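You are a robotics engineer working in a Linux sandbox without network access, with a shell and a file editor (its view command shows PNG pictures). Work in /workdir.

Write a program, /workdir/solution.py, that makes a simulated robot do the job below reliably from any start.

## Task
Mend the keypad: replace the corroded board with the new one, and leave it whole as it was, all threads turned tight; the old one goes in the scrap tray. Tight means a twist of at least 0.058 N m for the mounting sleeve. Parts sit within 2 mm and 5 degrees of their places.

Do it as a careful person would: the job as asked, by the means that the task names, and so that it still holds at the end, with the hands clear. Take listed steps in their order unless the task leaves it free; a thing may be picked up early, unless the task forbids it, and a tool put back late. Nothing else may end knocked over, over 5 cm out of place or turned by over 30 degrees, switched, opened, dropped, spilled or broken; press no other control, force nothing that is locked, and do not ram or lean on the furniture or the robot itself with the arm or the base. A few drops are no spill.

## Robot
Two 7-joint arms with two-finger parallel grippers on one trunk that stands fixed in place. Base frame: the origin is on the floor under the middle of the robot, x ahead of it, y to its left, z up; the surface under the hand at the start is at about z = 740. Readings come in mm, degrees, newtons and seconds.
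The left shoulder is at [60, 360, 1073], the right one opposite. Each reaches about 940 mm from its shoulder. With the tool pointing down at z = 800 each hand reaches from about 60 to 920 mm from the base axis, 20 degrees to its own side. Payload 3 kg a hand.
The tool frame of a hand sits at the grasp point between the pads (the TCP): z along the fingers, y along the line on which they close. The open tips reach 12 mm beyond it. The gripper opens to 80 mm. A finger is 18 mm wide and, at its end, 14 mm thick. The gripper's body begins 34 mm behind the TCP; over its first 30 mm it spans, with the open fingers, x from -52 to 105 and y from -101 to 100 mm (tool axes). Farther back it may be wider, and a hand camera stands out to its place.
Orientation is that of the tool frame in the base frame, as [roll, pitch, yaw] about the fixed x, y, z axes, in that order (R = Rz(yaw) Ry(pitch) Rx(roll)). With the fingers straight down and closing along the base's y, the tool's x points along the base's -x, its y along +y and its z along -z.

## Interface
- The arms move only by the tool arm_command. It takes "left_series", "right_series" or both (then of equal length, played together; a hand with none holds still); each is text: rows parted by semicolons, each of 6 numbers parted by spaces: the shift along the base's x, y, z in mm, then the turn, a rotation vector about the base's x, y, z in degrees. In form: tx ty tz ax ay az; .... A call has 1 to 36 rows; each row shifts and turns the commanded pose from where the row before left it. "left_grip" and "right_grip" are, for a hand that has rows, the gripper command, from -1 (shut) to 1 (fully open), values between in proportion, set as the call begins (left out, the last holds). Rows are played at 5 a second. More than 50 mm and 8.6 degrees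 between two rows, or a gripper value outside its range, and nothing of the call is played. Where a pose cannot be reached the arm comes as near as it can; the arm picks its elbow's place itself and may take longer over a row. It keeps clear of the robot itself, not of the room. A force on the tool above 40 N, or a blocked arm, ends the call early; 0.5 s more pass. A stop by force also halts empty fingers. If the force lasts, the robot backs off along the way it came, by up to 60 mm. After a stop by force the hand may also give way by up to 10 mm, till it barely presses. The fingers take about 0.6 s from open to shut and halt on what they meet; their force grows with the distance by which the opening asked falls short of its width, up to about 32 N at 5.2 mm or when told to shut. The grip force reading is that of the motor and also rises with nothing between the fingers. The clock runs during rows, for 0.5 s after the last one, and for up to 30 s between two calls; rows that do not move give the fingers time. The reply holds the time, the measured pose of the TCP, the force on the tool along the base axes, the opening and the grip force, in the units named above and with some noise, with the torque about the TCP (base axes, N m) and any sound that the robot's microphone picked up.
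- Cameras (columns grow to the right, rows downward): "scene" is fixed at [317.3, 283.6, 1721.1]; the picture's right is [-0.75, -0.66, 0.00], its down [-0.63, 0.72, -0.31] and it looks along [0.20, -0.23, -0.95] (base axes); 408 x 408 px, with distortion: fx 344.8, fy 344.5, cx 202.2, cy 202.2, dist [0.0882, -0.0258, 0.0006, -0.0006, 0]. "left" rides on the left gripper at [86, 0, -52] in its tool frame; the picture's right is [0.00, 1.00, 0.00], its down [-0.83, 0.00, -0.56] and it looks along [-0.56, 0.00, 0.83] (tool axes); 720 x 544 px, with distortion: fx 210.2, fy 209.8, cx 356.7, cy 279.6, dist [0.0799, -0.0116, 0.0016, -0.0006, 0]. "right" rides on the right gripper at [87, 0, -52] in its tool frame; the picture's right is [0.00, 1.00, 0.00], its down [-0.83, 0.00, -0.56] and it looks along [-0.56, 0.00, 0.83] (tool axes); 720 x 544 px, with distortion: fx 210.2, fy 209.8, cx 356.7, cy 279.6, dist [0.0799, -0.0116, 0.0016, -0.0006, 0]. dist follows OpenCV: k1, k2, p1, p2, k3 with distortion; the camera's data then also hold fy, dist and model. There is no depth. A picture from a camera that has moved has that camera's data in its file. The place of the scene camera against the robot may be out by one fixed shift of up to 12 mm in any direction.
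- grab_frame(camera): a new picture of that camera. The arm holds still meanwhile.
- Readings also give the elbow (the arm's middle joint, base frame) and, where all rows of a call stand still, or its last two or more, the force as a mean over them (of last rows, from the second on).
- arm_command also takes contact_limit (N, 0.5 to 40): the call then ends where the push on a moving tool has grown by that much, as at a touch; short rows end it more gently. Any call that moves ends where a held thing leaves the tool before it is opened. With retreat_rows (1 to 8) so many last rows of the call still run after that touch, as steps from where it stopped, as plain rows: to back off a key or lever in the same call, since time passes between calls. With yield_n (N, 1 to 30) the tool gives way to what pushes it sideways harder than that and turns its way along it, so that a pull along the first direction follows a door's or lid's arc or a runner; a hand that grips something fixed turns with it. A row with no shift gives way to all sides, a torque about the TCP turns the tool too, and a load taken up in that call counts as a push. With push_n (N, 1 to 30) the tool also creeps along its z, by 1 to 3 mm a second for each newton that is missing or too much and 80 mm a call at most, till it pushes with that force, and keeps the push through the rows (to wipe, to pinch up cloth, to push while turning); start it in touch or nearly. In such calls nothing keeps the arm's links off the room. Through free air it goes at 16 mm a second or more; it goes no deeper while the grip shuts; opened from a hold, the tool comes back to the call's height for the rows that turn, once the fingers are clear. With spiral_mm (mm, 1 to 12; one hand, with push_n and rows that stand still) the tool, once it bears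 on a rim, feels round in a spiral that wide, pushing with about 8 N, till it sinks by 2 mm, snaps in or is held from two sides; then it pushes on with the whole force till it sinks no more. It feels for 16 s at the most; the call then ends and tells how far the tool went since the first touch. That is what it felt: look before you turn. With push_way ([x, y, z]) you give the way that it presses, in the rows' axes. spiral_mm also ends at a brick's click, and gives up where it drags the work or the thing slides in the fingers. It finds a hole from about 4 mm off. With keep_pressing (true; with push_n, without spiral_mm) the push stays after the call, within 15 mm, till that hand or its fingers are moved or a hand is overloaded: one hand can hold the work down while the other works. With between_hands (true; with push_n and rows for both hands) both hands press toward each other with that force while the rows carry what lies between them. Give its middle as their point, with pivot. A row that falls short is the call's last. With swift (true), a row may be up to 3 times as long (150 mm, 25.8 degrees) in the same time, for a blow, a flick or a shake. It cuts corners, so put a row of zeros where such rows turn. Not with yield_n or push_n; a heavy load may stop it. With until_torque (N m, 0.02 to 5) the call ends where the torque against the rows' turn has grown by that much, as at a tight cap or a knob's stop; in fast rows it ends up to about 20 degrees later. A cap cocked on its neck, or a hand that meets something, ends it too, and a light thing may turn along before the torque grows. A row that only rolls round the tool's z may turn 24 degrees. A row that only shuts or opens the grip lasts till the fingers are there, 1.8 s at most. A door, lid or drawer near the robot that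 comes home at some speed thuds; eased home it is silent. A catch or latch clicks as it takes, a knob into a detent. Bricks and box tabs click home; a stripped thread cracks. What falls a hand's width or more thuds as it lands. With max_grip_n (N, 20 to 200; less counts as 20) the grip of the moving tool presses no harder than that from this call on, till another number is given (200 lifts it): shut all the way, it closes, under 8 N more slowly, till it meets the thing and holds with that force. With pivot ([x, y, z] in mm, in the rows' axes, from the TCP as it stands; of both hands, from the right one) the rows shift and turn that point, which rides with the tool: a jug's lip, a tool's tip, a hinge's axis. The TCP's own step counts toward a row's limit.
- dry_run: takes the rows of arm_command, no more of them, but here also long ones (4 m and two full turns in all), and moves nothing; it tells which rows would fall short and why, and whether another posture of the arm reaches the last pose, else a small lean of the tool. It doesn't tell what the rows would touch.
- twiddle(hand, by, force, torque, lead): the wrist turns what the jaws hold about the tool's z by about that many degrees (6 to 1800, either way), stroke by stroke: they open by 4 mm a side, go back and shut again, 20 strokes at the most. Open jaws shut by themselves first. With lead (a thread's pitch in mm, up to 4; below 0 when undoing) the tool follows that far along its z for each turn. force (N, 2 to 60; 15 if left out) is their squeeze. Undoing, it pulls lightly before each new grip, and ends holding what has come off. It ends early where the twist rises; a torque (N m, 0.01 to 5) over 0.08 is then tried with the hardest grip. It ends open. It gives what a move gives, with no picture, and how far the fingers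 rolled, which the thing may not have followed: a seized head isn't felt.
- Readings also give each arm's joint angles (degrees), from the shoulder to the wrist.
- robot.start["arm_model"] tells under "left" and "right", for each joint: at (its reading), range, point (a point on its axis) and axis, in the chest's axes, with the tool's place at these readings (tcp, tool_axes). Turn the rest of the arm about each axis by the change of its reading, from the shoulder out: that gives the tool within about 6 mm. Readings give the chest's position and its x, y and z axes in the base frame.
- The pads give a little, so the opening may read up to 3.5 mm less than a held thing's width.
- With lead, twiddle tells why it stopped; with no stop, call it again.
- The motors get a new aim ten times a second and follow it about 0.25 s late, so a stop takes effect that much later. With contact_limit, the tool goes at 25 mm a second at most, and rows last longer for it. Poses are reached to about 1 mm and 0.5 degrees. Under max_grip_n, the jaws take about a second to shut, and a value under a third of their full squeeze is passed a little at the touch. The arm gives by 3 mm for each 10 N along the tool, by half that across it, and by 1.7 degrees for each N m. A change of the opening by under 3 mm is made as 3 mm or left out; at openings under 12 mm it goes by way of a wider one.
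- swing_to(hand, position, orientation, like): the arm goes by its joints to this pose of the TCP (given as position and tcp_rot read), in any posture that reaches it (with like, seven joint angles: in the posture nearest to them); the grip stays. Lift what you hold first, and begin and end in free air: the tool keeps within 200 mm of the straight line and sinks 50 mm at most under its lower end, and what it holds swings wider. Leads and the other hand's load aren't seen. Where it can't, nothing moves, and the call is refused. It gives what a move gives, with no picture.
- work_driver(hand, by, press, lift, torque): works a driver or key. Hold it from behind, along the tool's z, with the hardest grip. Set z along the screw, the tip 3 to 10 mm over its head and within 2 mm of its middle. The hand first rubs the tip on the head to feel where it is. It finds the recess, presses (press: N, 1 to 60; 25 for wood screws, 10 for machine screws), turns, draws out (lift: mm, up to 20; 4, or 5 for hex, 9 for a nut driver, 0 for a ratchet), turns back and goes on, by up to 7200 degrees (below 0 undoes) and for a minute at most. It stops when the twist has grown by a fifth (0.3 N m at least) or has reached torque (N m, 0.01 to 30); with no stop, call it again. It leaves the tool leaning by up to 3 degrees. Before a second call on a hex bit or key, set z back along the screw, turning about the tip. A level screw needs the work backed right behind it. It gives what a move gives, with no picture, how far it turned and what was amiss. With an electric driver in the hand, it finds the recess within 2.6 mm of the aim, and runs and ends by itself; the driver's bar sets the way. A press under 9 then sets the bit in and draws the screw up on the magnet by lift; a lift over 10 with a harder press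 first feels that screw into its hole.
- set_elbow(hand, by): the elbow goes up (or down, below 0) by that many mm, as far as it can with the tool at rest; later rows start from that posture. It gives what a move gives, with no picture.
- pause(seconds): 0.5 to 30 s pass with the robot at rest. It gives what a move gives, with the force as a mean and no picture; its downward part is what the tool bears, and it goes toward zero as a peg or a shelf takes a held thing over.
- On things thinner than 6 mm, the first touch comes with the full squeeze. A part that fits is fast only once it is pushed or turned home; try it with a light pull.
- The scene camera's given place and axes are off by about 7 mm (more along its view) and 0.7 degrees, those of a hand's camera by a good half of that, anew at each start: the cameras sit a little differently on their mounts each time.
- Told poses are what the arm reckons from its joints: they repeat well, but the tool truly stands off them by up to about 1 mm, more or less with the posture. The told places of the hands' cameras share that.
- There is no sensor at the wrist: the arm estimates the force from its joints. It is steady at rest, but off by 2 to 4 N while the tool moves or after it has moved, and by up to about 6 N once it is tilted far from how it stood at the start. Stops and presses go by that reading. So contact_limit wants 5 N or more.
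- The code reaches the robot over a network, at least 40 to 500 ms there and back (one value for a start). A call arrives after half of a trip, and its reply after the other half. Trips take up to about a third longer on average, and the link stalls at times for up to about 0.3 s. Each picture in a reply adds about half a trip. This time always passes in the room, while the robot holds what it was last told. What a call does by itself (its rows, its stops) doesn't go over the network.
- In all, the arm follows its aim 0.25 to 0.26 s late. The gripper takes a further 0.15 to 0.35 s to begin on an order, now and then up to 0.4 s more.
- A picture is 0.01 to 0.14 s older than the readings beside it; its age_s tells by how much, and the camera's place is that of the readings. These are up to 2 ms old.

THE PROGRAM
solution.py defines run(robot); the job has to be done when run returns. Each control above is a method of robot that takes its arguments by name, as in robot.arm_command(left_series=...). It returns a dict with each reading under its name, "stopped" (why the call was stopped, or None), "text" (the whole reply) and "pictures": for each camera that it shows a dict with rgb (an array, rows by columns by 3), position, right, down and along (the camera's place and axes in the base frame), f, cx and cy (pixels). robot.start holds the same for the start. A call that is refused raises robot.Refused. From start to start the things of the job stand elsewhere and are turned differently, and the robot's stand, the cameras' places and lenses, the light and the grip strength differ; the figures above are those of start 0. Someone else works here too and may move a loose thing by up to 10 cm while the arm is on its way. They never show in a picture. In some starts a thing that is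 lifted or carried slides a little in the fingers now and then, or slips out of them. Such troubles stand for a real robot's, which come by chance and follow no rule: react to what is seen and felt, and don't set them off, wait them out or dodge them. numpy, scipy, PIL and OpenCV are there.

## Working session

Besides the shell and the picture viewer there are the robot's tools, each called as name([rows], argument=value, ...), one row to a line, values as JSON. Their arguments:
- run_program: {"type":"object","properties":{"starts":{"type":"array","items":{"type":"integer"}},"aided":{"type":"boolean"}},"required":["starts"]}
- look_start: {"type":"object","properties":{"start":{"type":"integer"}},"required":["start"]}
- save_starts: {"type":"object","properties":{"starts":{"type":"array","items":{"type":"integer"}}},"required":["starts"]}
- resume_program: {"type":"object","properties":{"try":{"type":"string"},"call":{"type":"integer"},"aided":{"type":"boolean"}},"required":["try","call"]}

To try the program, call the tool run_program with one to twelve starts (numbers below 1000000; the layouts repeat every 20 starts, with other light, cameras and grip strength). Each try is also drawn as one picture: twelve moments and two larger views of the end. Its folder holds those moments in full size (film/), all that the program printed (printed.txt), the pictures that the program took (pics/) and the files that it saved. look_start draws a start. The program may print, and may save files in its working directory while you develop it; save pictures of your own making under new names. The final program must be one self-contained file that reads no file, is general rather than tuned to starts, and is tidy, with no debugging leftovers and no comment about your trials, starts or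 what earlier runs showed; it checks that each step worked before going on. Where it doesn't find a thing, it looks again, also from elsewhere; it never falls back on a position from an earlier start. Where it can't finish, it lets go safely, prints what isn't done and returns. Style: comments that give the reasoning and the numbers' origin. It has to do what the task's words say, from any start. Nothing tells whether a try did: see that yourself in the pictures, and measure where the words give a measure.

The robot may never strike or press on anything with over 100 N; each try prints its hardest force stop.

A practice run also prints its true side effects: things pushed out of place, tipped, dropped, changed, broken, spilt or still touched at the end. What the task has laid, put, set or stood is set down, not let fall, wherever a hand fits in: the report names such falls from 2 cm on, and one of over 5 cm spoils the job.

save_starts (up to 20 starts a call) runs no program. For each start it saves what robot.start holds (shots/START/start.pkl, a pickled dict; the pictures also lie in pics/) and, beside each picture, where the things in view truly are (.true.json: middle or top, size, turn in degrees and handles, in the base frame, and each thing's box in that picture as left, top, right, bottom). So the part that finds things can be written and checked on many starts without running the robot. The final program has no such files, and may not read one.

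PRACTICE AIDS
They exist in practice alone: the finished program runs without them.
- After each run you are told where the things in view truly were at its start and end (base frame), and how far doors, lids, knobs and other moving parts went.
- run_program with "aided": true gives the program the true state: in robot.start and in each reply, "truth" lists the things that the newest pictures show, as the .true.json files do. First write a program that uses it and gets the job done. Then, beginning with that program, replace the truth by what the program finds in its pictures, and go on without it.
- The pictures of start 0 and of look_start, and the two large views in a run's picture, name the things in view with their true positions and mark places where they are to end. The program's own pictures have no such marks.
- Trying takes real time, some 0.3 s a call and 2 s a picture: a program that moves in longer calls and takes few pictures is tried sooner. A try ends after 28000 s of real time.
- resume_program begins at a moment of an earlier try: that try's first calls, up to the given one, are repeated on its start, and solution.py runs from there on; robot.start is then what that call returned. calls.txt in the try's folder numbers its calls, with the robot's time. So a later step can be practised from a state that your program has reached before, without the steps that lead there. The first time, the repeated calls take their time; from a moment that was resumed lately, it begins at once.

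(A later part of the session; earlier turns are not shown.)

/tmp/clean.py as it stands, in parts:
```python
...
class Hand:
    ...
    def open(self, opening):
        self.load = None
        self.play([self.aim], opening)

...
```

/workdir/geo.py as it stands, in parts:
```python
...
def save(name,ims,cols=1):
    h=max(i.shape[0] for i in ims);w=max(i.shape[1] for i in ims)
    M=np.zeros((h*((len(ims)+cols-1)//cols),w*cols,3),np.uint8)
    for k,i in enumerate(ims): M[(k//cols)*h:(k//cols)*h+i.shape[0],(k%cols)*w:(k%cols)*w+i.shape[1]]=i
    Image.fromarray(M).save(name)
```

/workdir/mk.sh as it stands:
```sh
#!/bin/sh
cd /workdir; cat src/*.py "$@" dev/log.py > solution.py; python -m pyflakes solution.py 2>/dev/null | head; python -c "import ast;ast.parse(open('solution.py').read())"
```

run_program(starts=[60,61,65,66,67,69,71,77,62,76,74,63], aided=false)

```text
start 60: the program ran to its end; ended at 823 s after 329 calls; force stops 0; side effects: none; picture: runs/035_start60/film.png
truly, at the start (base frame, mm): new board middle [510.0, -223.0, 753.0], turned -160.0 degrees; panel back plate middle [645.0, 100.0, 776.0], turned -90.0 degrees; mounting sleeve middle [645.0, 212.0, 784.0], turned -90.0 degrees; mounting sleeve middle [645.0, -32.0, 784.0], turned -90.0 degrees; scrap tray top [635.0, 390.0, 743.0], turned -90.0 degrees; spares rest middle [530.0, -156.0, 746.0], turned -60.0 degrees; keypad leaflet middle [857.0, 2.0, 873.0], turned -93.0 degrees; scrap tray middle [635.0, 390.0, 754.0], turned -90.0 degrees; returned keypad panel middle [645.0, 100.0, 766.0], turned -90.0 degrees
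truly, at the end (base frame, mm): panel back plate middle [645.0, 100.0, 776.0], turned -90.0 degrees; mounting sleeve middle [645.0, 212.0, 784.0], turned 72.0 degrees; mounting sleeve middle [644.0, -32.0, 784.0], turned 71.0 degrees; corroded board middle [635.0, 390.0, 750.0], turned -90.0 degrees; scrap tray top [635.0, 390.0, 743.0], turned -90.0 degrees; spares rest middle [530.0, -156.0, 746.0], turned -60.0 degrees; scrap tray middle [635.0, 390.0, 754.0], turned -90.0 degrees; returned keypad panel middle [645.0, 100.0, 766.0], turned -90.0 degrees
The keypad is mended.

start 61: the program ran to its end; ended at 770 s after 308 calls; force stops 0; side effects: none; picture: runs/035_start61/film.png
truly, at the start (base frame, mm): new board middle [503.0, -295.0, 754.0], turned -42.0 degrees; panel back plate middle [595.0, 50.0, 776.0], turned -90.0 degrees; mounting sleeve middle [595.0, 162.0, 784.0], turned -90.0 degrees; mounting sleeve middle [595.0, -82.0, 784.0], turned -90.0 degrees; scrap tray top [585.0, 340.0, 743.0], turned -90.0 degrees; spares rest middle [487.0, -232.0, 746.0], turned -78.0 degrees; scrap tray middle [585.0, 340.0, 754.0], turned -90.0 degrees; returned keypad panel middle [595.0, 50.0, 766.0], turned -90.0 degrees; keypad leaflet middle [861.0, 161.0, 873.0], turned -103.0 degrees
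truly, at the end (base frame, mm): panel back plate middle [595.0, 50.0, 776.0], turned -90.0 degrees; mounting sleeve middle [595.0, 162.0, 784.0], turned 69.0 degrees; mounting sleeve middle [595.0, -82.0, 784.0], turned 72.0 degrees; corroded board middle [585.0, 340.0, 750.0], turned -90.0 degrees; scrap tray top [585.0, 340.0, 743.0], turned -90.0 degrees; spares rest middle [487.0, -232.0, 746.0], turned -78.0 degrees; scrap tray middle [585.0, 340.0, 754.0], turned -90.0 degrees; returned keypad panel middle [595.0, 50.0, 766.0], turned -90.0 degrees
The keypad is mended.

start 65: the program ran to its end; ended at 824 s after 299 calls; force stops 0; side effects: none; picture: runs/035_start65/film.png
truly, at the start (base frame, mm): new board middle [641.0, -261.0, 754.0], turned -149.0 degrees; panel back plate middle [645.0, 0.0, 776.0], turned -90.0 degrees; mounting sleeve middle [645.0, 112.0, 784.0], turned -90.0 degrees; mounting sleeve middle [645.0, -132.0, 784.0], turned -90.0 degrees; scrap tray top [635.0, 290.0, 743.0], turned -90.0 degrees; scrap tray middle [635.0, 290.0, 754.0], turned -90.0 degrees; keypad leaflet middle [858.0, 129.0, 873.0], turned -76.0 degrees; spares rest middle [655.0, -307.0, 746.0], turned -59.0 degrees; returned keypad panel middle [645.0, 0.0, 766.0], turned -90.0 degrees
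truly, at the end (base frame, mm): panel back plate middle [645.0, 0.0, 776.0], turned -90.0 degrees; mounting sleeve middle [645.0, 112.0, 784.0], turned -105.0 degrees; mounting sleeve middle [645.0, -132.0, 784.0], turned 72.0 degrees; corroded board middle [635.0, 291.0, 750.0], turned -90.0 degrees; scrap tray top [635.0, 290.0, 743.0], turned -90.0 degrees; scrap tray middle [635.0, 290.0, 754.0], turned -90.0 degrees; spares rest middle [655.0, -307.0, 746.0], turned -59.0 degrees; returned keypad panel middle [645.0, 0.0, 766.0], turned -90.0 degrees; keypad leaflet middle [858.0, 129.0, 873.0], turned -76.0 degrees
The keypad is mended.

start 66: the program ran to its end; ended at 862 s after 321 calls; force stops 0; side effects: none; picture: runs/035_start66/film.png
truly, at the start (base frame, mm): new board middle [648.0, -292.0, 755.0], turned -60.0 degrees; panel back plate middle [595.0, 0.0, 776.0], turned -90.0 degrees; mounting sleeve middle [595.0, 112.0, 784.0], turned -90.0 degrees; mounting sleeve middle [595.0, -132.0, 784.0], turned -90.0 degrees; scrap tray top [585.0, 290.0, 743.0], turned -90.0 degrees; scrap tray middle [585.0, 290.0, 754.0], turned -90.0 degrees; returned keypad panel middle [595.0, 0.0, 766.0], turned -90.0 degrees; spares rest middle [694.0, -294.0, 746.0], turned -68.0 degrees; keypad leaflet middle [817.0, 32.0, 873.0], turned -76.0 degrees
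truly, at the end (base frame, mm): panel back plate middle [595.0, -1.0, 776.0], turned -90.0 degrees; mounting sleeve middle [595.0, 112.0, 784.0], turned 73.0 degrees; mounting sleeve middle [595.0, -132.0, 784.0], turned 73.0 degrees; corroded board middle [583.0, 290.0, 750.0], turned -90.0 degrees; scrap tray top [585.0, 290.0, 743.0], turned -90.0 degrees; scrap tray middle [585.0, 290.0, 754.0], turned -90.0 degrees; spares rest middle [694.0, -294.0, 746.0], turned -68.0 degrees; returned keypad panel middle [595.0, 0.0, 766.0], turned -90.0 degrees
The keypad is mended.

start 67: the program ran to its end; ended at 842 s after 306 calls; force stops 0; side effects: none; picture: runs/035_start67/film.png
truly, at the start (base frame, mm): new board middle [637.0, -338.0, 746.0], turned 18.0 degrees; panel back plate middle [545.0, 0.0, 776.0], turned -90.0 degrees; mounting sleeve middle [545.0, 112.0, 784.0], turned -90.0 degrees; mounting sleeve middle [545.0, -132.0, 784.0], turned -90.0 degrees; scrap tray top [535.0, 290.0, 743.0], turned -90.0 degrees; keypad leaflet middle [780.0, 119.0, 873.0], turned -75.0 degrees; scrap tray middle [535.0, 290.0, 754.0], turned -90.0 degrees; returned keypad panel middle [545.0, 0.0, 766.0], turned -90.0 degrees; spares rest middle [515.0, -265.0, 746.0], turned -90.0 degrees
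truly, at the end (base frame, mm): panel back plate middle [545.0, 0.0, 776.0], turned -90.0 degrees; mounting sleeve middle [545.0, 112.0, 784.0], turned 70.0 degrees; mounting sleeve middle [545.0, -132.0, 784.0], turned 73.0 degrees; corroded board middle [535.0, 291.0, 750.0], turned -90.0 degrees; scrap tray top [535.0, 290.0, 743.0], turned -90.0 degrees; scrap tray middle [535.0, 290.0, 754.0], turned -90.0 degrees; spares rest middle [515.0, -265.0, 746.0], turned -90.0 degrees; returned keypad panel middle [545.0, 0.0, 766.0], turned -90.0 degrees
The keypad is mended.

start 69: the program ran to its end; ended at 772 s after 305 calls; force stops 0; side effects: none; picture: runs/035_start69/film.png
truly, at the start (base frame, mm): new board middle [495.0, -77.0, 749.0], turned -65.0 degrees; panel back plate middle [595.0, 150.0, 776.0], turned -90.0 degrees; mounting sleeve middle [595.0, 262.0, 784.0], turned -90.0 degrees; mounting sleeve middle [595.0, 18.0, 784.0], turned -90.0 degrees; scrap tray top [585.0, 440.0, 743.0], turned -90.0 degrees; scrap tray middle [585.0, 440.0, 754.0], turned -90.0 degrees; spares rest middle [576.0, -100.0, 746.0], turned -120.0 degrees; returned keypad panel middle [595.0, 150.0, 766.0], turned -90.0 degrees; keypad leaflet middle [795.0, 153.0, 873.0], turned -92.0 degrees
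truly, at the end (base frame, mm): panel back plate middle [595.0, 149.0, 776.0], turned -90.0 degrees; mounting sleeve middle [595.0, 262.0, 784.0], turned -109.0 degrees; mounting sleeve middle [595.0, 18.0, 784.0], turned 73.0 degrees; corroded board middle [584.0, 440.0, 750.0], turned -90.0 degrees; scrap tray top [585.0, 440.0, 743.0], turned -90.0 degrees; scrap tray middle [585.0, 440.0, 754.0], turned -90.0 degrees; spares rest middle [577.0, -100.0, 746.0], turned -120.0 degrees; returned keypad panel middle [595.0, 150.0, 766.0], turned -90.0 degrees
The keypad is mended.

start 71: the program ran to its end; ended at 783 s after 310 calls; force stops 0; side effects: none; picture: runs/035_start71/film.png
truly, at the start (base frame, mm): new board middle [661.0, -145.0, 746.0], turned 70.0 degrees; panel back plate middle [595.0, 150.0, 776.0], turned -90.0 degrees; mounting sleeve middle [595.0, 262.0, 784.0], turned -90.0 degrees; mounting sleeve middle [595.0, 18.0, 784.0], turned -90.0 degrees; scrap tray top [585.0, 440.0, 743.0], turned -90.0 degrees; scrap tray middle [585.0, 440.0, 754.0], turned -90.0 degrees; spares rest middle [565.0, -115.0, 746.0], turned -90.0 degrees; returned keypad panel middle [595.0, 150.0, 766.0], turned -90.0 degrees; keypad leaflet middle [778.0, 241.0, 873.0], turned -95.0 degrees
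truly, at the end (base frame, mm): panel back plate middle [595.0, 149.0, 776.0], turned -90.0 degrees; mounting sleeve middle [595.0, 262.0, 784.0], turned -111.0 degrees; mounting sleeve middle [595.0, 18.0, 784.0], turned 72.0 degrees; corroded board middle [583.0, 440.0, 750.0], turned -90.0 degrees; scrap tray top [585.0, 440.0, 743.0], turned -90.0 degrees; scrap tray middle [585.0, 440.0, 754.0], turned -90.0 degrees; spares rest middle [565.0, -115.0, 746.0], turned -90.0 degrees; returned keypad panel middle [595.0, 150.0, 766.0], turned -90.0 degrees; keypad leaflet middle [778.0, 241.0, 873.0], turned -95.0 degrees
The keypad is mended.

start 77: the program ran to its end; ended at 796 s after 306 calls; force stops 0; side effects: none; picture: runs/035_start77/film.png
truly, at the start (base frame, mm): new board middle [494.0, -178.0, 746.0], turned 109.0 degrees; panel back plate middle [595.0, 150.0, 776.0], turned -90.0 degrees; mounting sleeve middle [595.0, 262.0, 784.0], turned -90.0 degrees; mounting sleeve middle [595.0, 18.0, 784.0], turned -90.0 degrees; scrap tray top [585.0, 440.0, 743.0], turned -90.0 degrees; scrap tray middle [585.0, 440.0, 754.0], turned -90.0 degrees; spares rest middle [565.0, -115.0, 746.0], turned -90.0 degrees; returned keypad panel middle [595.0, 150.0, 766.0], turned -90.0 degrees; keypad leaflet middle [791.0, 221.0, 873.0], turned -88.0 degrees
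truly, at the end (base frame, mm): panel back plate middle [595.0, 149.0, 776.0], turned -90.0 degrees; mounting sleeve middle [595.0, 261.0, 784.0], turned -109.0 degrees; mounting sleeve middle [595.0, 17.0, 784.0], turned 71.0 degrees; corroded board middle [585.0, 440.0, 750.0], turned -90.0 degrees; scrap tray top [585.0, 440.0, 743.0], turned -90.0 degrees; scrap tray middle [585.0, 440.0, 754.0], turned -90.0 degrees; spares rest middle [565.0, -115.0, 746.0], turned -90.0 degrees; returned keypad panel middle [595.0, 150.0, 766.0], turned -90.0 degrees
The keypad is mended.

start 62: the program ran to its end; ended at 401 s after 138 calls; force stops 2, the hardest at 40 N; side effects: keypad housing was pushed out of place; picture: runs/035_start62/film.png
truly, at the start (base frame, mm): new board middle [611.0, -145.0, 759.0], turned -61.0 degrees; panel back plate middle [545.0, 150.0, 776.0], turned -90.0 degrees; mounting sleeve middle [545.0, 262.0, 784.0], turned -90.0 degrees; mounting sleeve middle [545.0, 18.0, 784.0], turned -90.0 degrees; scrap tray top [535.0, 440.0, 743.0], turned -90.0 degrees; keypad leaflet middle [730.0, 213.0, 873.0], turned -95.0 degrees; scrap tray middle [535.0, 440.0, 754.0], turned -90.0 degrees; returned keypad panel middle [545.0, 150.0, 766.0], turned -90.0 degrees; spares rest middle [585.0, -122.0, 746.0], turned -95.0 degrees
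truly, at the end (base frame, mm): new board middle [611.0, -145.0, 759.0], turned -61.0 degrees; panel back plate middle [432.0, 224.0, 748.0], turned -90.0 degrees; board retainer middle [353.0, 148.0, 768.0], turned -90.0 degrees; mounting sleeve middle [358.0, 308.0, 755.0], turned -90.0 degrees; mounting sleeve middle [359.0, 240.0, 755.0], turned 90.0 degrees; corroded board middle [353.0, 148.0, 768.0], turned -90.0 degrees; scrap tray top [535.0, 440.0, 743.0], turned -90.0 degrees; scrap tray middle [535.0, 440.0, 754.0], turned -90.0 degrees; spares rest middle [585.0, -122.0, 746.0], turned -95.0 degrees; returned keypad panel middle [353.0, 216.0, 785.0], turned -90.0 degrees
retainer: it was stopped on its way
Stopped: the housing does not lie in its fixture. Not done: take out the retainer; put the corroded board in the scrap tray; put in the new board; put back the retainer; put back the back plate; screw the left sleeve tight; screw the right sleeve tight

start 76: the program ran to its end; ended at 776 s after 316 calls; force stops 0; side effects: none; picture: runs/035_start76/film.png
truly, at the start (base frame, mm): new board middle [346.0, -298.0, 749.0], turned 131.0 degrees; panel back plate middle [495.0, 0.0, 776.0], turned -90.0 degrees; mounting sleeve middle [495.0, 112.0, 784.0], turned -90.0 degrees; mounting sleeve middle [495.0, -132.0, 784.0], turned -90.0 degrees; scrap tray top [485.0, 290.0, 743.0], turned -90.0 degrees; returned keypad panel middle [495.0, 0.0, 766.0], turned -90.0 degrees; scrap tray middle [485.0, 290.0, 754.0], turned -90.0 degrees; keypad leaflet middle [696.0, -81.0, 873.0], turned -91.0 degrees; spares rest middle [340.0, -199.0, 746.0], turned -66.0 degrees
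truly, at the end (base frame, mm): panel back plate middle [495.0, 0.0, 776.0], turned -90.0 degrees; mounting sleeve middle [495.0, 112.0, 784.0], turned -108.0 degrees; mounting sleeve middle [495.0, -132.0, 784.0], turned 72.0 degrees; corroded board middle [484.0, 290.0, 750.0], turned -90.0 degrees; scrap tray top [485.0, 290.0, 743.0], turned -90.0 degrees; scrap tray middle [485.0, 290.0, 754.0], turned -90.0 degrees; spares rest middle [340.0, -199.0, 746.0], turned -66.0 degrees; returned keypad panel middle [495.0, 0.0, 766.0], turned -90.0 degrees
The keypad is mended.

start 74: the program ran to its end; ended at 805 s after 321 calls; force stops 0; side effects: none; picture: runs/035_start74/film.png
truly, at the start (base frame, mm): new board middle [799.0, -295.0, 746.0], turned -151.0 degrees; panel back plate middle [645.0, -50.0, 776.0], turned -90.0 degrees; mounting sleeve middle [645.0, 62.0, 784.0], turned -90.0 degrees; mounting sleeve middle [645.0, -182.0, 784.0], turned -90.0 degrees; scrap tray top [635.0, 240.0, 743.0], turned -90.0 degrees; spares rest middle [615.0, -315.0, 746.0], turned -90.0 degrees; scrap tray middle [635.0, 240.0, 754.0], turned -90.0 degrees; returned keypad panel middle [645.0, -50.0, 766.0], turned -90.0 degrees; keypad leaflet middle [858.0, 47.0, 873.0], turned -88.0 degrees
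truly, at the end (base frame, mm): panel back plate middle [646.0, -50.0, 776.0], turned -90.0 degrees; mounting sleeve middle [645.0, 62.0, 784.0], turned -107.0 degrees; mounting sleeve middle [645.0, -182.0, 784.0], turned 72.0 degrees; corroded board middle [634.0, 240.0, 750.0], turned -90.0 degrees; scrap tray top [635.0, 240.0, 743.0], turned -90.0 degrees; scrap tray middle [635.0, 240.0, 754.0], turned -90.0 degrees; spares rest middle [615.0, -315.0, 746.0], turned -90.0 degrees; returned keypad panel middle [645.0, -50.0, 766.0], turned -90.0 degrees
The keypad is mended.

start 63: the program ran to its end; ended at 775 s after 310 calls; force stops 0; side effects: none; picture: runs/035_start63/film.png
truly, at the start (base frame, mm): new board middle [486.0, -89.0, 746.0], turned 156.0 degrees; panel back plate middle [645.0, 100.0, 776.0], turned -90.0 degrees; mounting sleeve middle [645.0, 212.0, 784.0], turned -90.0 degrees; mounting sleeve middle [645.0, -32.0, 784.0], turned -90.0 degrees; scrap tray top [635.0, 390.0, 743.0], turned -90.0 degrees; scrap tray middle [635.0, 390.0, 754.0], turned -90.0 degrees; spares rest middle [615.0, -165.0, 746.0], turned -90.0 degrees; returned keypad panel middle [645.0, 100.0, 766.0], turned -90.0 degrees; keypad leaflet middle [905.0, 93.0, 873.0], turned -74.0 degrees
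truly, at the end (base frame, mm): panel back plate middle [645.0, 99.0, 776.0], turned -90.0 degrees; mounting sleeve middle [645.0, 212.0, 784.0], turned -107.0 degrees; mounting sleeve middle [645.0, -32.0, 784.0], turned 73.0 degrees; corroded board middle [635.0, 390.0, 750.0], turned -90.0 degrees; scrap tray top [635.0, 390.0, 743.0], turned -90.0 degrees; scrap tray middle [635.0, 390.0, 754.0], turned -90.0 degrees; spares rest middle [615.0, -165.0, 746.0], turned -90.0 degrees; returned keypad panel middle [645.0, 100.0, 766.0], turned -90.0 degrees
The keypad is mended.
```

View /workdir/runs/035_start62/film.png

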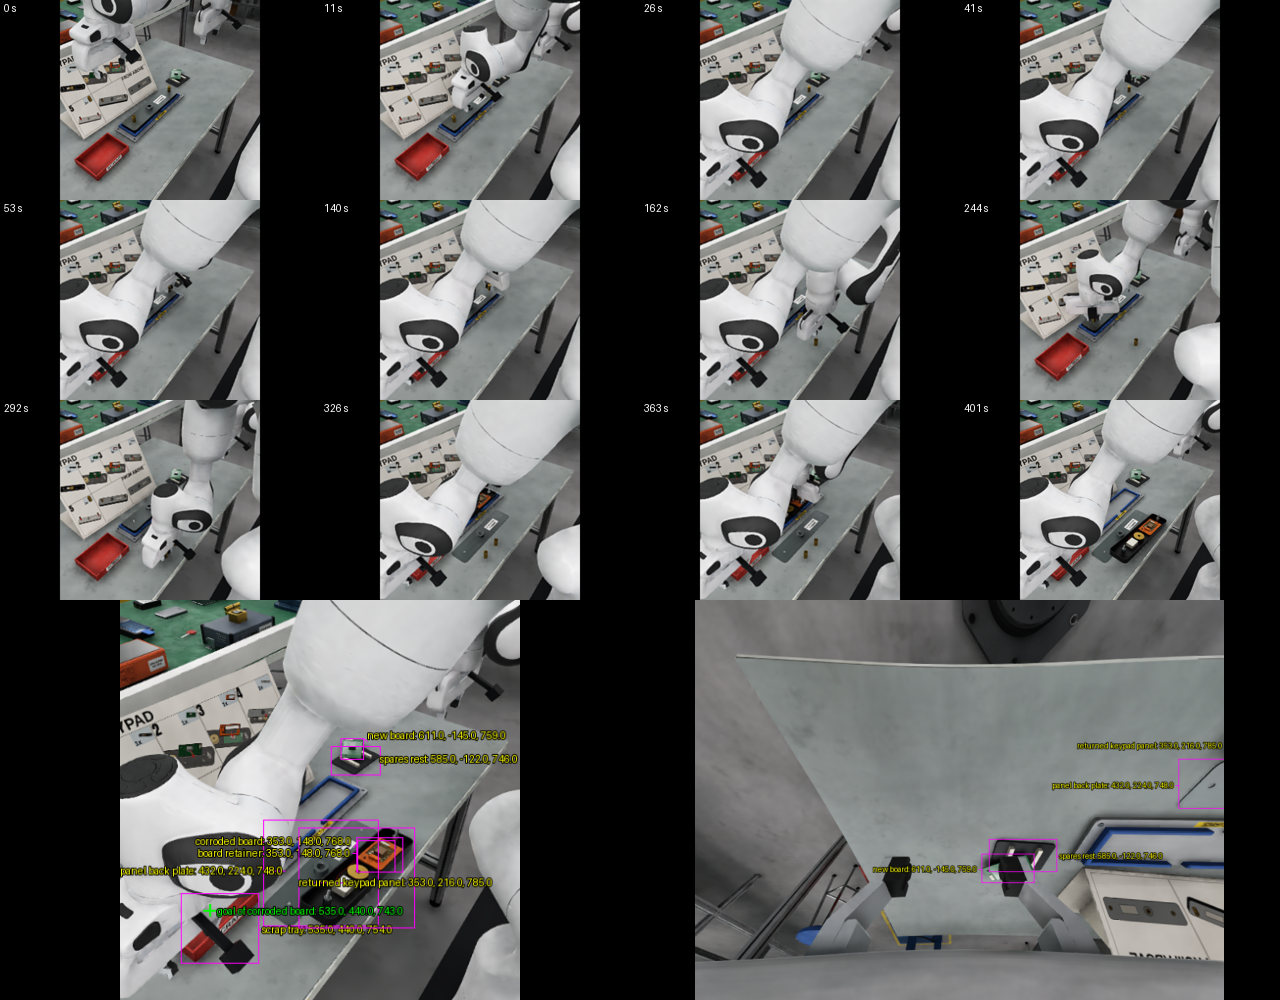

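```bash
cd /workdir && ls runs/035_start62 runs/035_start62/pics | head -60; sed -n 85,140p runs/035_start62/calls.txt | cut -c1-260
```

```text
runs/035_start62:
calls.txt
film
film.png
pics
printed.txt
solution.py

runs/035_start62/pics:
000_left.json
000_left.png
000_right.json
000_right.png
000_scene.json
000_scene.png
002_left.json
002_left.png
005_right.json
005_right.png
007_left.json
007_left.png
011_left.json
011_left.png
013_left.json
013_left.png
016_left.json
016_left.png
018_left.json
018_left.png
022_right.json
022_right.png
025_right.json
025_right.png
027_right.json
027_right.png
030_right.json
030_right.png
032_right.json
032_right.png
036_right.json
036_right.png
048_right.json
048_right.png
051_right.json
051_right.png
054_right.json
054_right.png
059_right.json
059_right.png
064_left.json
064_left.png
068_left.json
068_left.png
078_left.json
078_left.png
081_left.json
081_left.png
083_left.json
083_left.png
089_left.json
85 308.9 s grab_frame
86 312.9 s arm_command
87 313.2 s grab_frame
88 314.4 s arm_command
89 316.2 s arm_command
90 317.6 s arm_command
91 318.8 s arm_command
92 319.1 s grab_frame
93 320.5 s arm_command
94 323.3 s arm_command
95 326.4 s arm_command
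96 328.2 s arm_command
97 328.5 s grab_frame
98 329.7 s arm_command
99 331.7 s arm_command
100 332.0 s grab_frame
101 335.6 s arm_command
102 337.6 s arm_command
103 338.0 s grab_frame
104 344.6 s arm_command
105 346.9 s arm_command
106 348.3 s arm_command
107 348.6 s grab_frame
108 349.8 s arm_command
109 351.6 s arm_command
110 353.0 s arm_command
111 354.1 s arm_command
112 355.1 s arm_command
113 356.1 s arm_command
114 357.1 s arm_command
115 358.2 s arm_command
116 363.2 s arm_command
117 365.2 s arm_command
118 366.5 s arm_command
119 366.8 s grab_frame
120 372.1 s arm_command
121 373.9 s arm_command
122 375.3 s arm_command
123 376.7 s arm_command
124 377.9 s arm_command
125 378.9 s arm_command
126 382.1 s arm_command
127 382.5 s grab_frame
128 384.1 s arm_command
129 384.4 s grab_frame
130 391.3 s arm_command
131 393.1 s arm_command
132 393.4 s grab_frame
133 394.8 s arm_command
134 395.2 s grab_frame
135 396.5 s arm_command
136 396.9 s grab_frame
137 398.2 s arm_command
138 401.3 s arm_command
```

```bash
cd /workdir && python - <<'E'
from PIL import Image
a=[Image.open(f'runs/035_start62/pics/{n}_right.png') for n in ('103','107','119','127')]
W,H=a[0].size
im=Image.new('RGB',(2*W,2*H))
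for i,x in enumerate(a): im.paste(x,((i%2)*W,(i//2)*H))
im.save('tmp_a.png')
E
cat dev/trace.py dev/log.py dev/resume.py
```

```text
# ======== dev tracing
_NAMES={'toppled sleeve':'mounting sleeve','left sleeve':'mounting sleeve','right sleeve':'mounting sleeve','back plate':'plate','retainer':'retainer','new board':'new board','corroded board':'corroded','scrap tray':'tray'}
def _truth_near(part,T):
    c=[t for t in _TRUTH[0] if 'centre' in t and _NAMES.get(part.name,'?') in t['name']]
    if not c or T is None: return [(t['centre'],t['yaw'],t['tilt']) for t in c]
    t=min(c,key=lambda t:np.linalg.norm(np.array(t['centre'])-T[:3,3])); return (t['centre'],t['yaw']+90,t['tilt'])
def _trace(name,fmt):
    f=getattr(Job,name)
    def g(self,*a,**k):
        r=f(self,*a,**k); note('   ##',name,fmt(self,r,*a,**k)); return r
    setattr(Job,name,g)
_sh=lambda T:'None' if T is None else show(T)
_trace('recognise',lambda s,r,view,part,T,*a,**k:'%s exp %s got %s q%.2f T%s'%(part.name,_sh(T),_sh(r),_Q[0],_truth_near(part,T)))
_ch=Job.check_hold
def _check_hold(self,hand,part):
    was=self.held
    try: return _ch(self,hand,part)
    finally:
        t=_truth_near(part,hand.pose@was); true=''
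        if isinstance(t,tuple):
            mid={'back plate':7.75,'retainer':5.2}.get(part.name,15 if part.period==60 else 6)
            true='true-est %s yaw %.0f tilt %d'%((inv(hand.pose)[:3,:3]@(t[0]-apply(hand.pose@self.held,(0,0,mid)))).round(1),wrap(t[1]-yaw_of(hand.pose@self.held),part.period),t[2])
        note('   ## hold',part.name,'was',_sh(was),'now',_sh(self.held),true)
Job.check_hold=_check_hold
_trace('track_panel',lambda s,r,*a,**k:'%s %s q%.2f'%(r,_sh(s.panel.pose),_Q[0]))
_search=search
def search(views,part,*a,**k):
    import time; t=time.process_time(); r=_search(views,part,*a,**k); best=[]
    for T,q in r:
        if len(best)<3 and all(np.linalg.norm((T-B)[:3,3])>4 or np.linalg.norm(turn_between(T,B))>15 and part.period>60 for B,_ in best): best.append((T,q))
    note('   ## search',part.name,'%d in %.0fs'%(len(r),time.process_time()-t),' | '.join('%s q%.2f'%(show(T),q) for T,q in best),'T',_truth_near(part,r[0][0] if r else None)); return r
_trace('reserve',lambda s,r,hand,part,*a:_sh(inv(s.panel.pose)@part.spot))
_trace('calibrate',lambda s,r,hand:'%s %s'%(_sh(s.panel.pose),hand.offset[:2,3]))
_Q=[0]; _fit=fit
def fit(*a,**k):
    r=_fit(*a,**k); _Q[0]=r[1]; return r
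_steps=Job.steps
def _logged(self):
    def wrapd(name,part,step):
        def go():
            note('=====',name,_N[0]); 
            robot=self.left.robot; self.left.robot=self.right.robot=None
            r=[self.left.reply,self.right.reply]; self.left.reply=self.right.reply=None
            pickle.dump(_state(self),open('state_%d.pkl'%_N[0],'wb'))
            self.left.robot=self.right.robot=robot; self.left.reply,self.right.reply=r
            return step()
        return name,part,go
    return [wrapd(*s) for s in _steps(self)]
def _state(job):
    return dict(hands={h.side:{k:v for k,v in vars(h).items() if k not in('robot','reply')} for h in(job.left,job.right)},
                parts={p.name:(p.pose,p.spot) for p in(job.panel,job.tray,job.plate,job.retainer,job.new,job.old,*job.sleeves.values())},working=job.working and job.working.side)
Job.steps=_logged
_att=Job.attempt
def _attempt(self,part,step):
    try: return _att(self,part,step)
    except Exception: note(traceback.format_exc()); raise
Job.attempt=_attempt


# ======== dev logging
import pickle, sys, traceback
np.set_printoptions(precision=2,suppress=True,linewidth=220)
_LOG=open('log.txt','w'); _VIEWS=[]; _TRUTH=[[]]; _N=[0]
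def note(*a): print(*a,file=_LOG,flush=True)
def show(T): return '%s y%.2f t%s'%(T[:3,3],yaw_of(T),np.degrees(T[:2,2]).round(1))
def _where(k=2):
    f=sys._getframe(k); names=[]
    while f and len(names)<9:
        n=f.f_code.co_name
        if n not in('play','_call','<module>','_look','run','_run','read','<listcomp>','<genexpr>','<lambda>'): names.append(n)
        if n in('run','_run'): break
        f=f.f_back
    return '<'.join(names[:4])
class _Spy:
    def __init__(s,robot): s._r=robot; s.start=robot.start; s.Refused=robot.Refused; _TRUTH[0]=robot.start.get('truth',[])
    def __getattr__(s,name):
        f=getattr(s._r,name)
        def _call(**kw):
            r=f(**kw); _N[0]+=1
            if name=='grab_frame': s.pic=r['pictures'][kw['camera']]; _TRUTH[0]=r.get('truth',[]); return r
            if name=='dry_run': note(_N[0],'dry',r['text'][:200]); return r
            side=kw.get('hand') or ('left' if 'left_series' in kw else 'right')
            extra=[l.replace('the force on the tool ','')[:110] for l in r['text'].split('\n') if not l.startswith(('left_','right_','chest','time','left joints','right joints','truth','stops so far'))]
            if 'unclip' in _where(): extra.append(('L',r['left_position'],r['left_wrist_force']))
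            rows=kw.get(side+'_series','').count(';')+1
            opt={k:round(v,2) if isinstance(v,float) else v for k,v in kw.items() if not k.endswith('series')}
            note(_N[0],'t%.0f'%r['time'],_where(),side[0],name if name!='arm_command' else 'r%d'%rows,opt or '',r[side+'_position'],'y%.1f'%wrap(r[side+'_tcp_rot'][2]-180),'w',r[side+'_gripper_width'],'g',r[side+'_grasp_force'],'F',r[side+'_wrist_force'],'J',[round(r[side+'_joint angles'][k]) for k in (0,2,6)],extra or '')
            return r
        return _call
_plain_look=Hand.look
def _look(self):
    v=_plain_look(self)
    _VIEWS.append(dict(n=_N[0],tag=_where(),side=self.side,hand=v.hand,mount=self.mount,w=self.opening,at=np.array(self.robot.pic['position']),truth=_TRUTH[0]))
    pickle.dump(_VIEWS,open('views.pkl','wb')); note(_N[0],'look',len(_VIEWS)-1,_where(),self.side[0])
    return v
Hand.look=_look
def tget(name): return [t for t in _TRUTH[0] if t['name']==name and 'centre' in t]
def tr(*names):
    for t in _TRUTH[0]:
        if 'centre' in t and any(n in t['name'] for n in names): note('    T',t['name'],t['centre'],t['yaw'],t['tilt'])
_run=run
def run(robot):
    try: _run(_Spy(robot))
    except Exception: note(traceback.format_exc()); print(traceback.format_exc()[-160:])


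# ======== dev resume
def restore(robot,path):
    st=pickle.load(open(path,'rb')); init=Hand.__init__
    def bare(self,robot,side): vars(self).update(st['hands'][side]); self.robot=robot; self.read(robot.start)
    Hand.__init__=bare; job=Job(robot); Hand.__init__=init
    for p in(job.panel,job.tray,job.plate,job.retainer,job.new,job.old,*job.sleeves.values()): p.pose,p.spot=st['parts'][p.name]
    job.working=st['working'] and getattr(job,st['working'])
    return job
def dry(hand,*stops):
    told=[T@inv(hand.offset) for T in (hand.aim,)+stops]
    rows=[np.r_[B[:3,3]-A[:3,3],turn_between(A,B)] for A,B in zip(told,told[1:])]
    r=hand.robot._r.dry_run(**{hand.side+'_series':'; '.join(' '.join('%.3f'%v for v in row) for row in rows)})
    return r['text']Traceback (most recent call last):
  File "<stdin>", line 2, in <module>
    fp = builtins.open(filename, "rb")
FileNotFoundError: [Errno 2] No such file or directory: 'runs/035_start62/pics/103_right.png'
```

View /workdir/tmp_a.png

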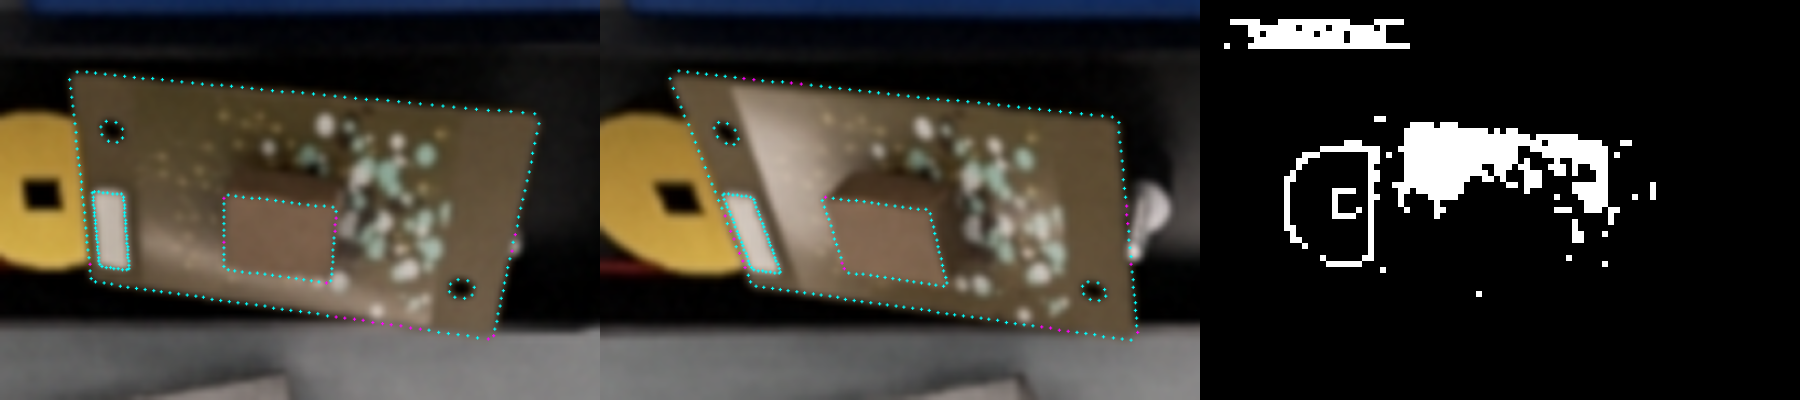

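```bash
cd /workdir && ls runs/035_start62/pics | grep png | tail -14; python - <<'E'
from PIL import Image
import glob
fs=sorted(glob.glob('runs/035_start62/pics/1*_right.png'))
print(fs)
a=[Image.open(f) for f in fs[:6]]
W,H=a[0].size
im=Image.new('RGB',(2*W,3*H))
for i,x in enumerate(a): im.paste(x,((i%2)*W,(i//2)*H))
im.save('tmp_a.png')
E
./mk.sh dev/trace.py; grep -A26 "take out the retainer" runs/034_start42/log.txt | grep -E "unclip" | cut -c1-330
```

```text
095_left.png
102_left.png
104_left.png
109_left.png
115_right.png
118_right.png
121_right.png
126_right.png
139_right.png
147_right.png
150_right.png
153_right.png
155_right.png
157_right.png
['runs/035_start62/pics/115_right.png', 'runs/035_start62/pics/118_right.png', 'runs/035_start62/pics/121_right.png', 'runs/035_start62/pics/126_right.png', 'runs/035_start62/pics/139_right.png', 'runs/035_start62/pics/147_right.png', 'runs/035_start62/pics/150_right.png', 'runs/035_start62/pics/153_right.png', 'runs/035_start62/pics/155_right.png', 'runs/035_start62/pics/157_right.png']
228 t581 move<unclip<fetch<park l r19 {'left_grip': 0.4} [545.2, 199.6, 797.9] y-90.1 w 55.8 g 0.0 F [0.6, 1.7, -0.8] J [-28, 40, -85] [('L', [545.2, 199.6, 797.9], [0.6, 1.7, -0.8])]
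229 t584 move<feel<unclip<fetch l r8 {'contact_limit': 6.0} [544.6, 199.2, 782.1] y-90.1 w 55.8 g 0.1 F [-0.7, -0.2, 1.1] J [-26, 38, -85] ["stopped in row 8 (left hand): changed by as much as was asked; the commanded pose now lies on the row's line, ", ('L', [544.6, 199.2, 782.1], [-0.7, -0.2, 1.1])]
230 t586 unclip<fetch<park<remove_retainer l r8 {'push_n': 30, 'push_way': [-0.001, -0.42, -0.91], 'keep_pressing': True} [545.5, 198.3, 780.5] y-90.1 w 55.4 g 0.0 F [-9.2, 11.4, 28.4] J [-24, 36, -84] [('L', [545.5, 198.3, 780.5], [-9.2, 11.4, 28.4])]
231 look 61 unclip<fetch<park<remove_retainer r
232 t587 move<settle<grip<unclip r r1  [543.7, 102.6, 786.0] y89.7 w 28.2 g 0.1 F [0.4, 0.3, 0.0] J [39, 6, -43] [('L', [545.5, 198.3, 780.5], [-8.8, 11.0, 28.1])]
233 t588 move<settle<grip<unclip r r1  [544.1, 103.2, 785.1] y89.8 w 28.2 g 0.1 F [-0.1, 0.0, 0.0] J [39, 6, -43] [('L', [545.5, 198.3, 780.5], [-9.2, 11.3, 28.4])]
234 t590 move<feel<grip<unclip r r5 {'contact_limit': 7} [544.1, 103.1, 772.4] y89.8 w 28.2 g 0.0 F [0.1, -0.3, -0.1] J [38, 7, -42] [('L', [545.5, 198.2, 780.5], [-9.2, 11.1, 28.4])]
235 t591 shut<grip<unclip<fetch r r1 {'max_grip_n': 200, 'right_grip': -1.0} [543.3, 103.6, 772.9] y89.8 w 21.1 g 41.4 F [-2.8, 1.0, 0.6] J [38, 7, -42] [('L', [545.5, 198.2, 780.5], [-8.8, 11.2, 28.3])]
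236 t592 move<unclip<fetch<park r r1  [543.3, 103.6, 772.9] y89.8 w 21.1 g 41.2 F [-1.9, 1.6, -3.2] J [38, 7, -42] [('L', [545.6, 198.2, 780.5], [-9.1, 11.2, 28.3])]
237 t593 move<unclip<fetch<park r r1  [543.3, 103.6, 772.9] y89.8 w 21.1 g 41.7 F [-1.5, 2.3, -5.3] J [38, 7, -42] [('L', [545.6, 198.2, 780.5], [-9.0, 11.1, 28.5])]
238 t594 move<unclip<fetch<park r r1  [543.3, 103.6, 772.9] y89.8 w 21.1 g 41.4 F [0.1, 3.9, -9.6] J [38, 7, -42] [('L', [545.6, 198.2, 780.5], [-9.2, 10.9, 28.6])]
```

View /workdir/tmp_a.png

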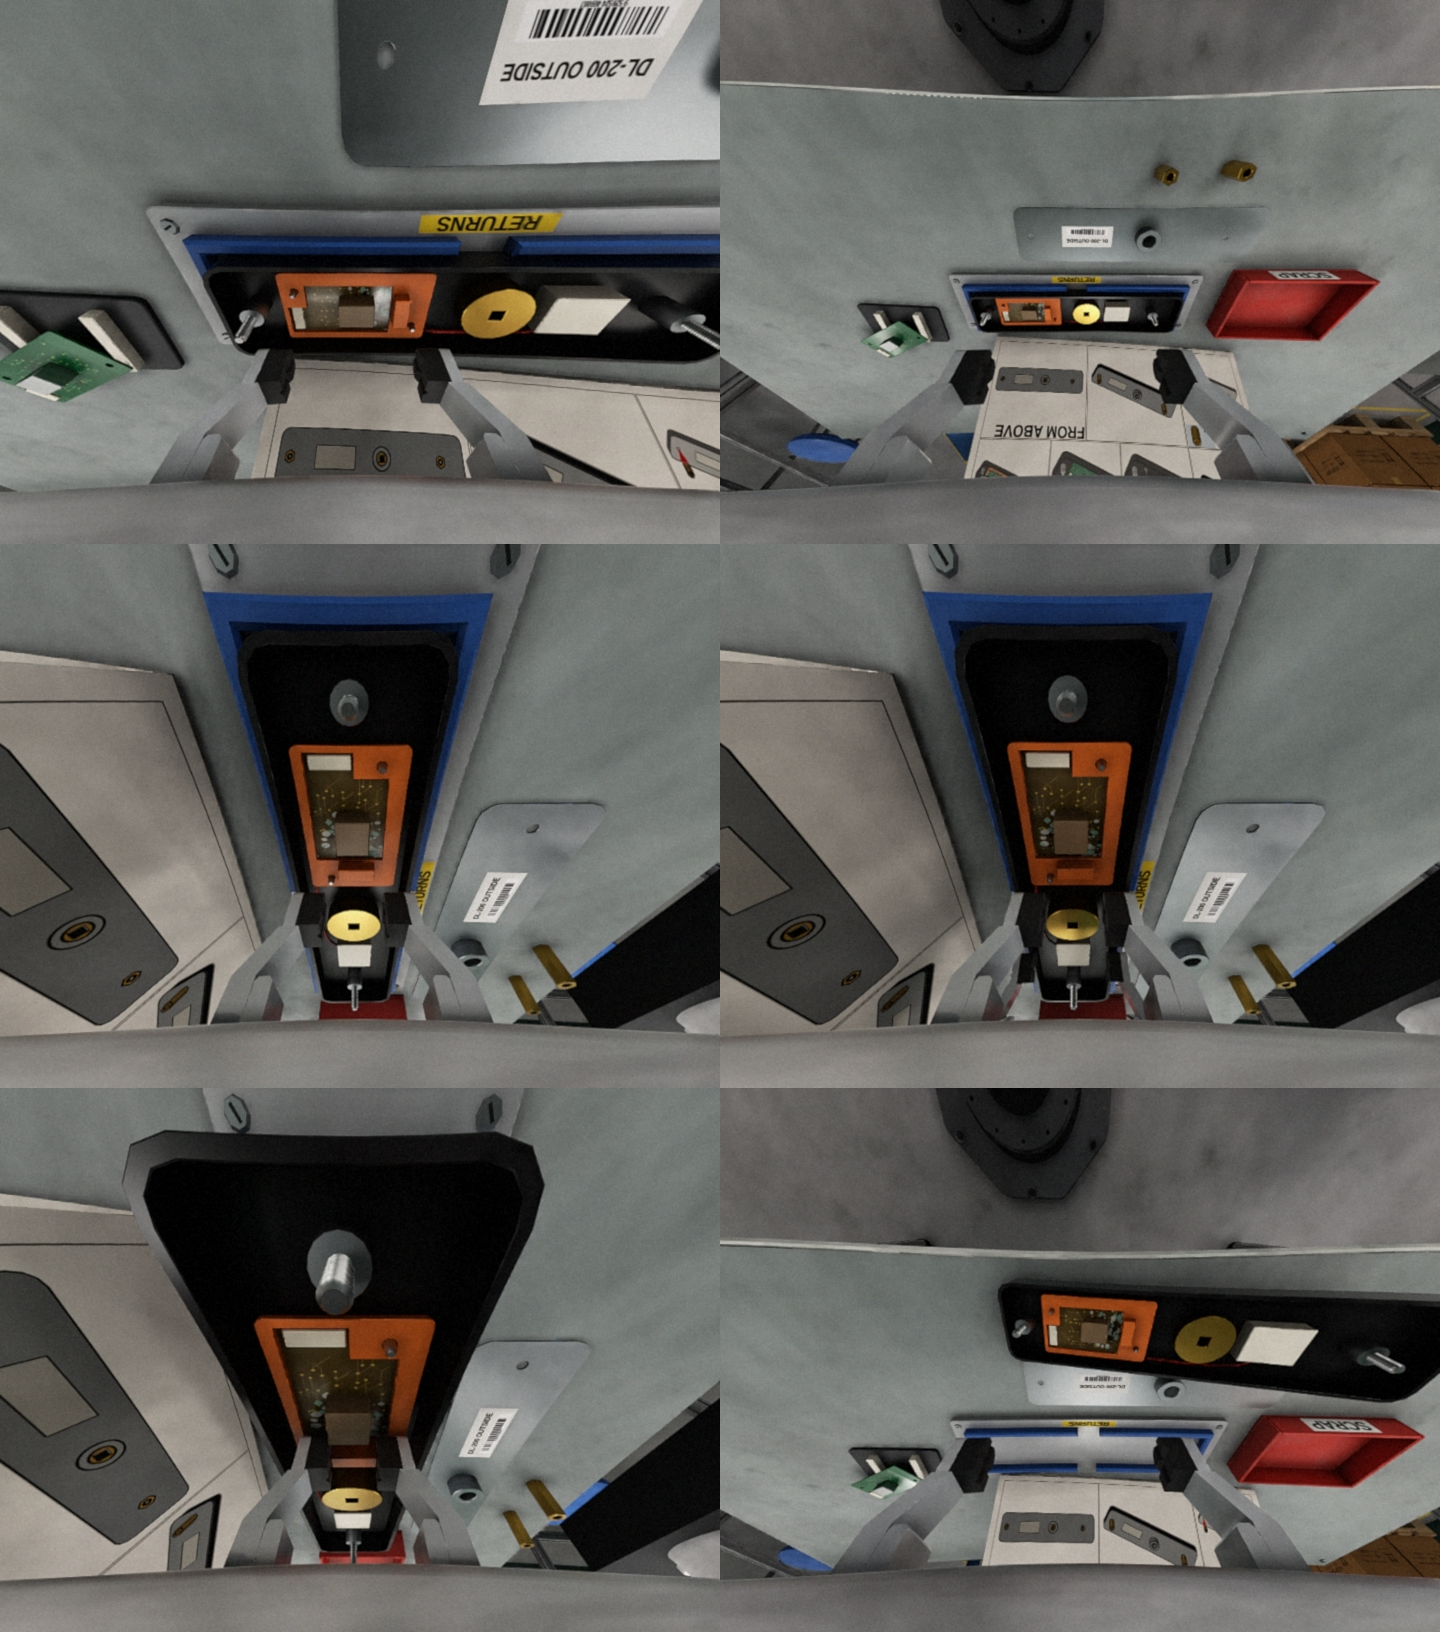

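run_program(starts=[62], aided=true)

```text
start 62: the program ran to its end; ended at 879 s after 344 calls; force stops 0; side effects: none; picture: runs/036_start62/film.png
truly, at the start (base frame, mm): new board middle [611.0, -145.0, 759.0], turned -61.0 degrees; panel back plate middle [545.0, 150.0, 776.0], turned -90.0 degrees; mounting sleeve middle [545.0, 262.0, 784.0], turned -90.0 degrees; mounting sleeve middle [545.0, 18.0, 784.0], turned -90.0 degrees; scrap tray top [535.0, 440.0, 743.0], turned -90.0 degrees; keypad leaflet middle [730.0, 213.0, 873.0], turned -95.0 degrees; scrap tray middle [535.0, 440.0, 754.0], turned -90.0 degrees; returned keypad panel middle [545.0, 150.0, 766.0], turned -90.0 degrees; spares rest middle [585.0, -122.0, 746.0], turned -95.0 degrees
truly, at the end (base frame, mm): panel back plate middle [545.0, 150.0, 776.0], turned -90.0 degrees; mounting sleeve middle [545.0, 262.0, 784.0], turned -108.0 degrees; mounting sleeve middle [545.0, 18.0, 784.0], turned 72.0 degrees; corroded board middle [535.0, 440.0, 750.0], turned -90.0 degrees; scrap tray top [535.0, 440.0, 743.0], turned -90.0 degrees; scrap tray middle [535.0, 440.0, 754.0], turned -90.0 degrees; spares rest middle [585.0, -122.0, 746.0], turned -95.0 degrees; returned keypad panel middle [545.0, 150.0, 766.0], turned -90.0 degrees
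retainer: it does not snap home
The keypad is mended.
```

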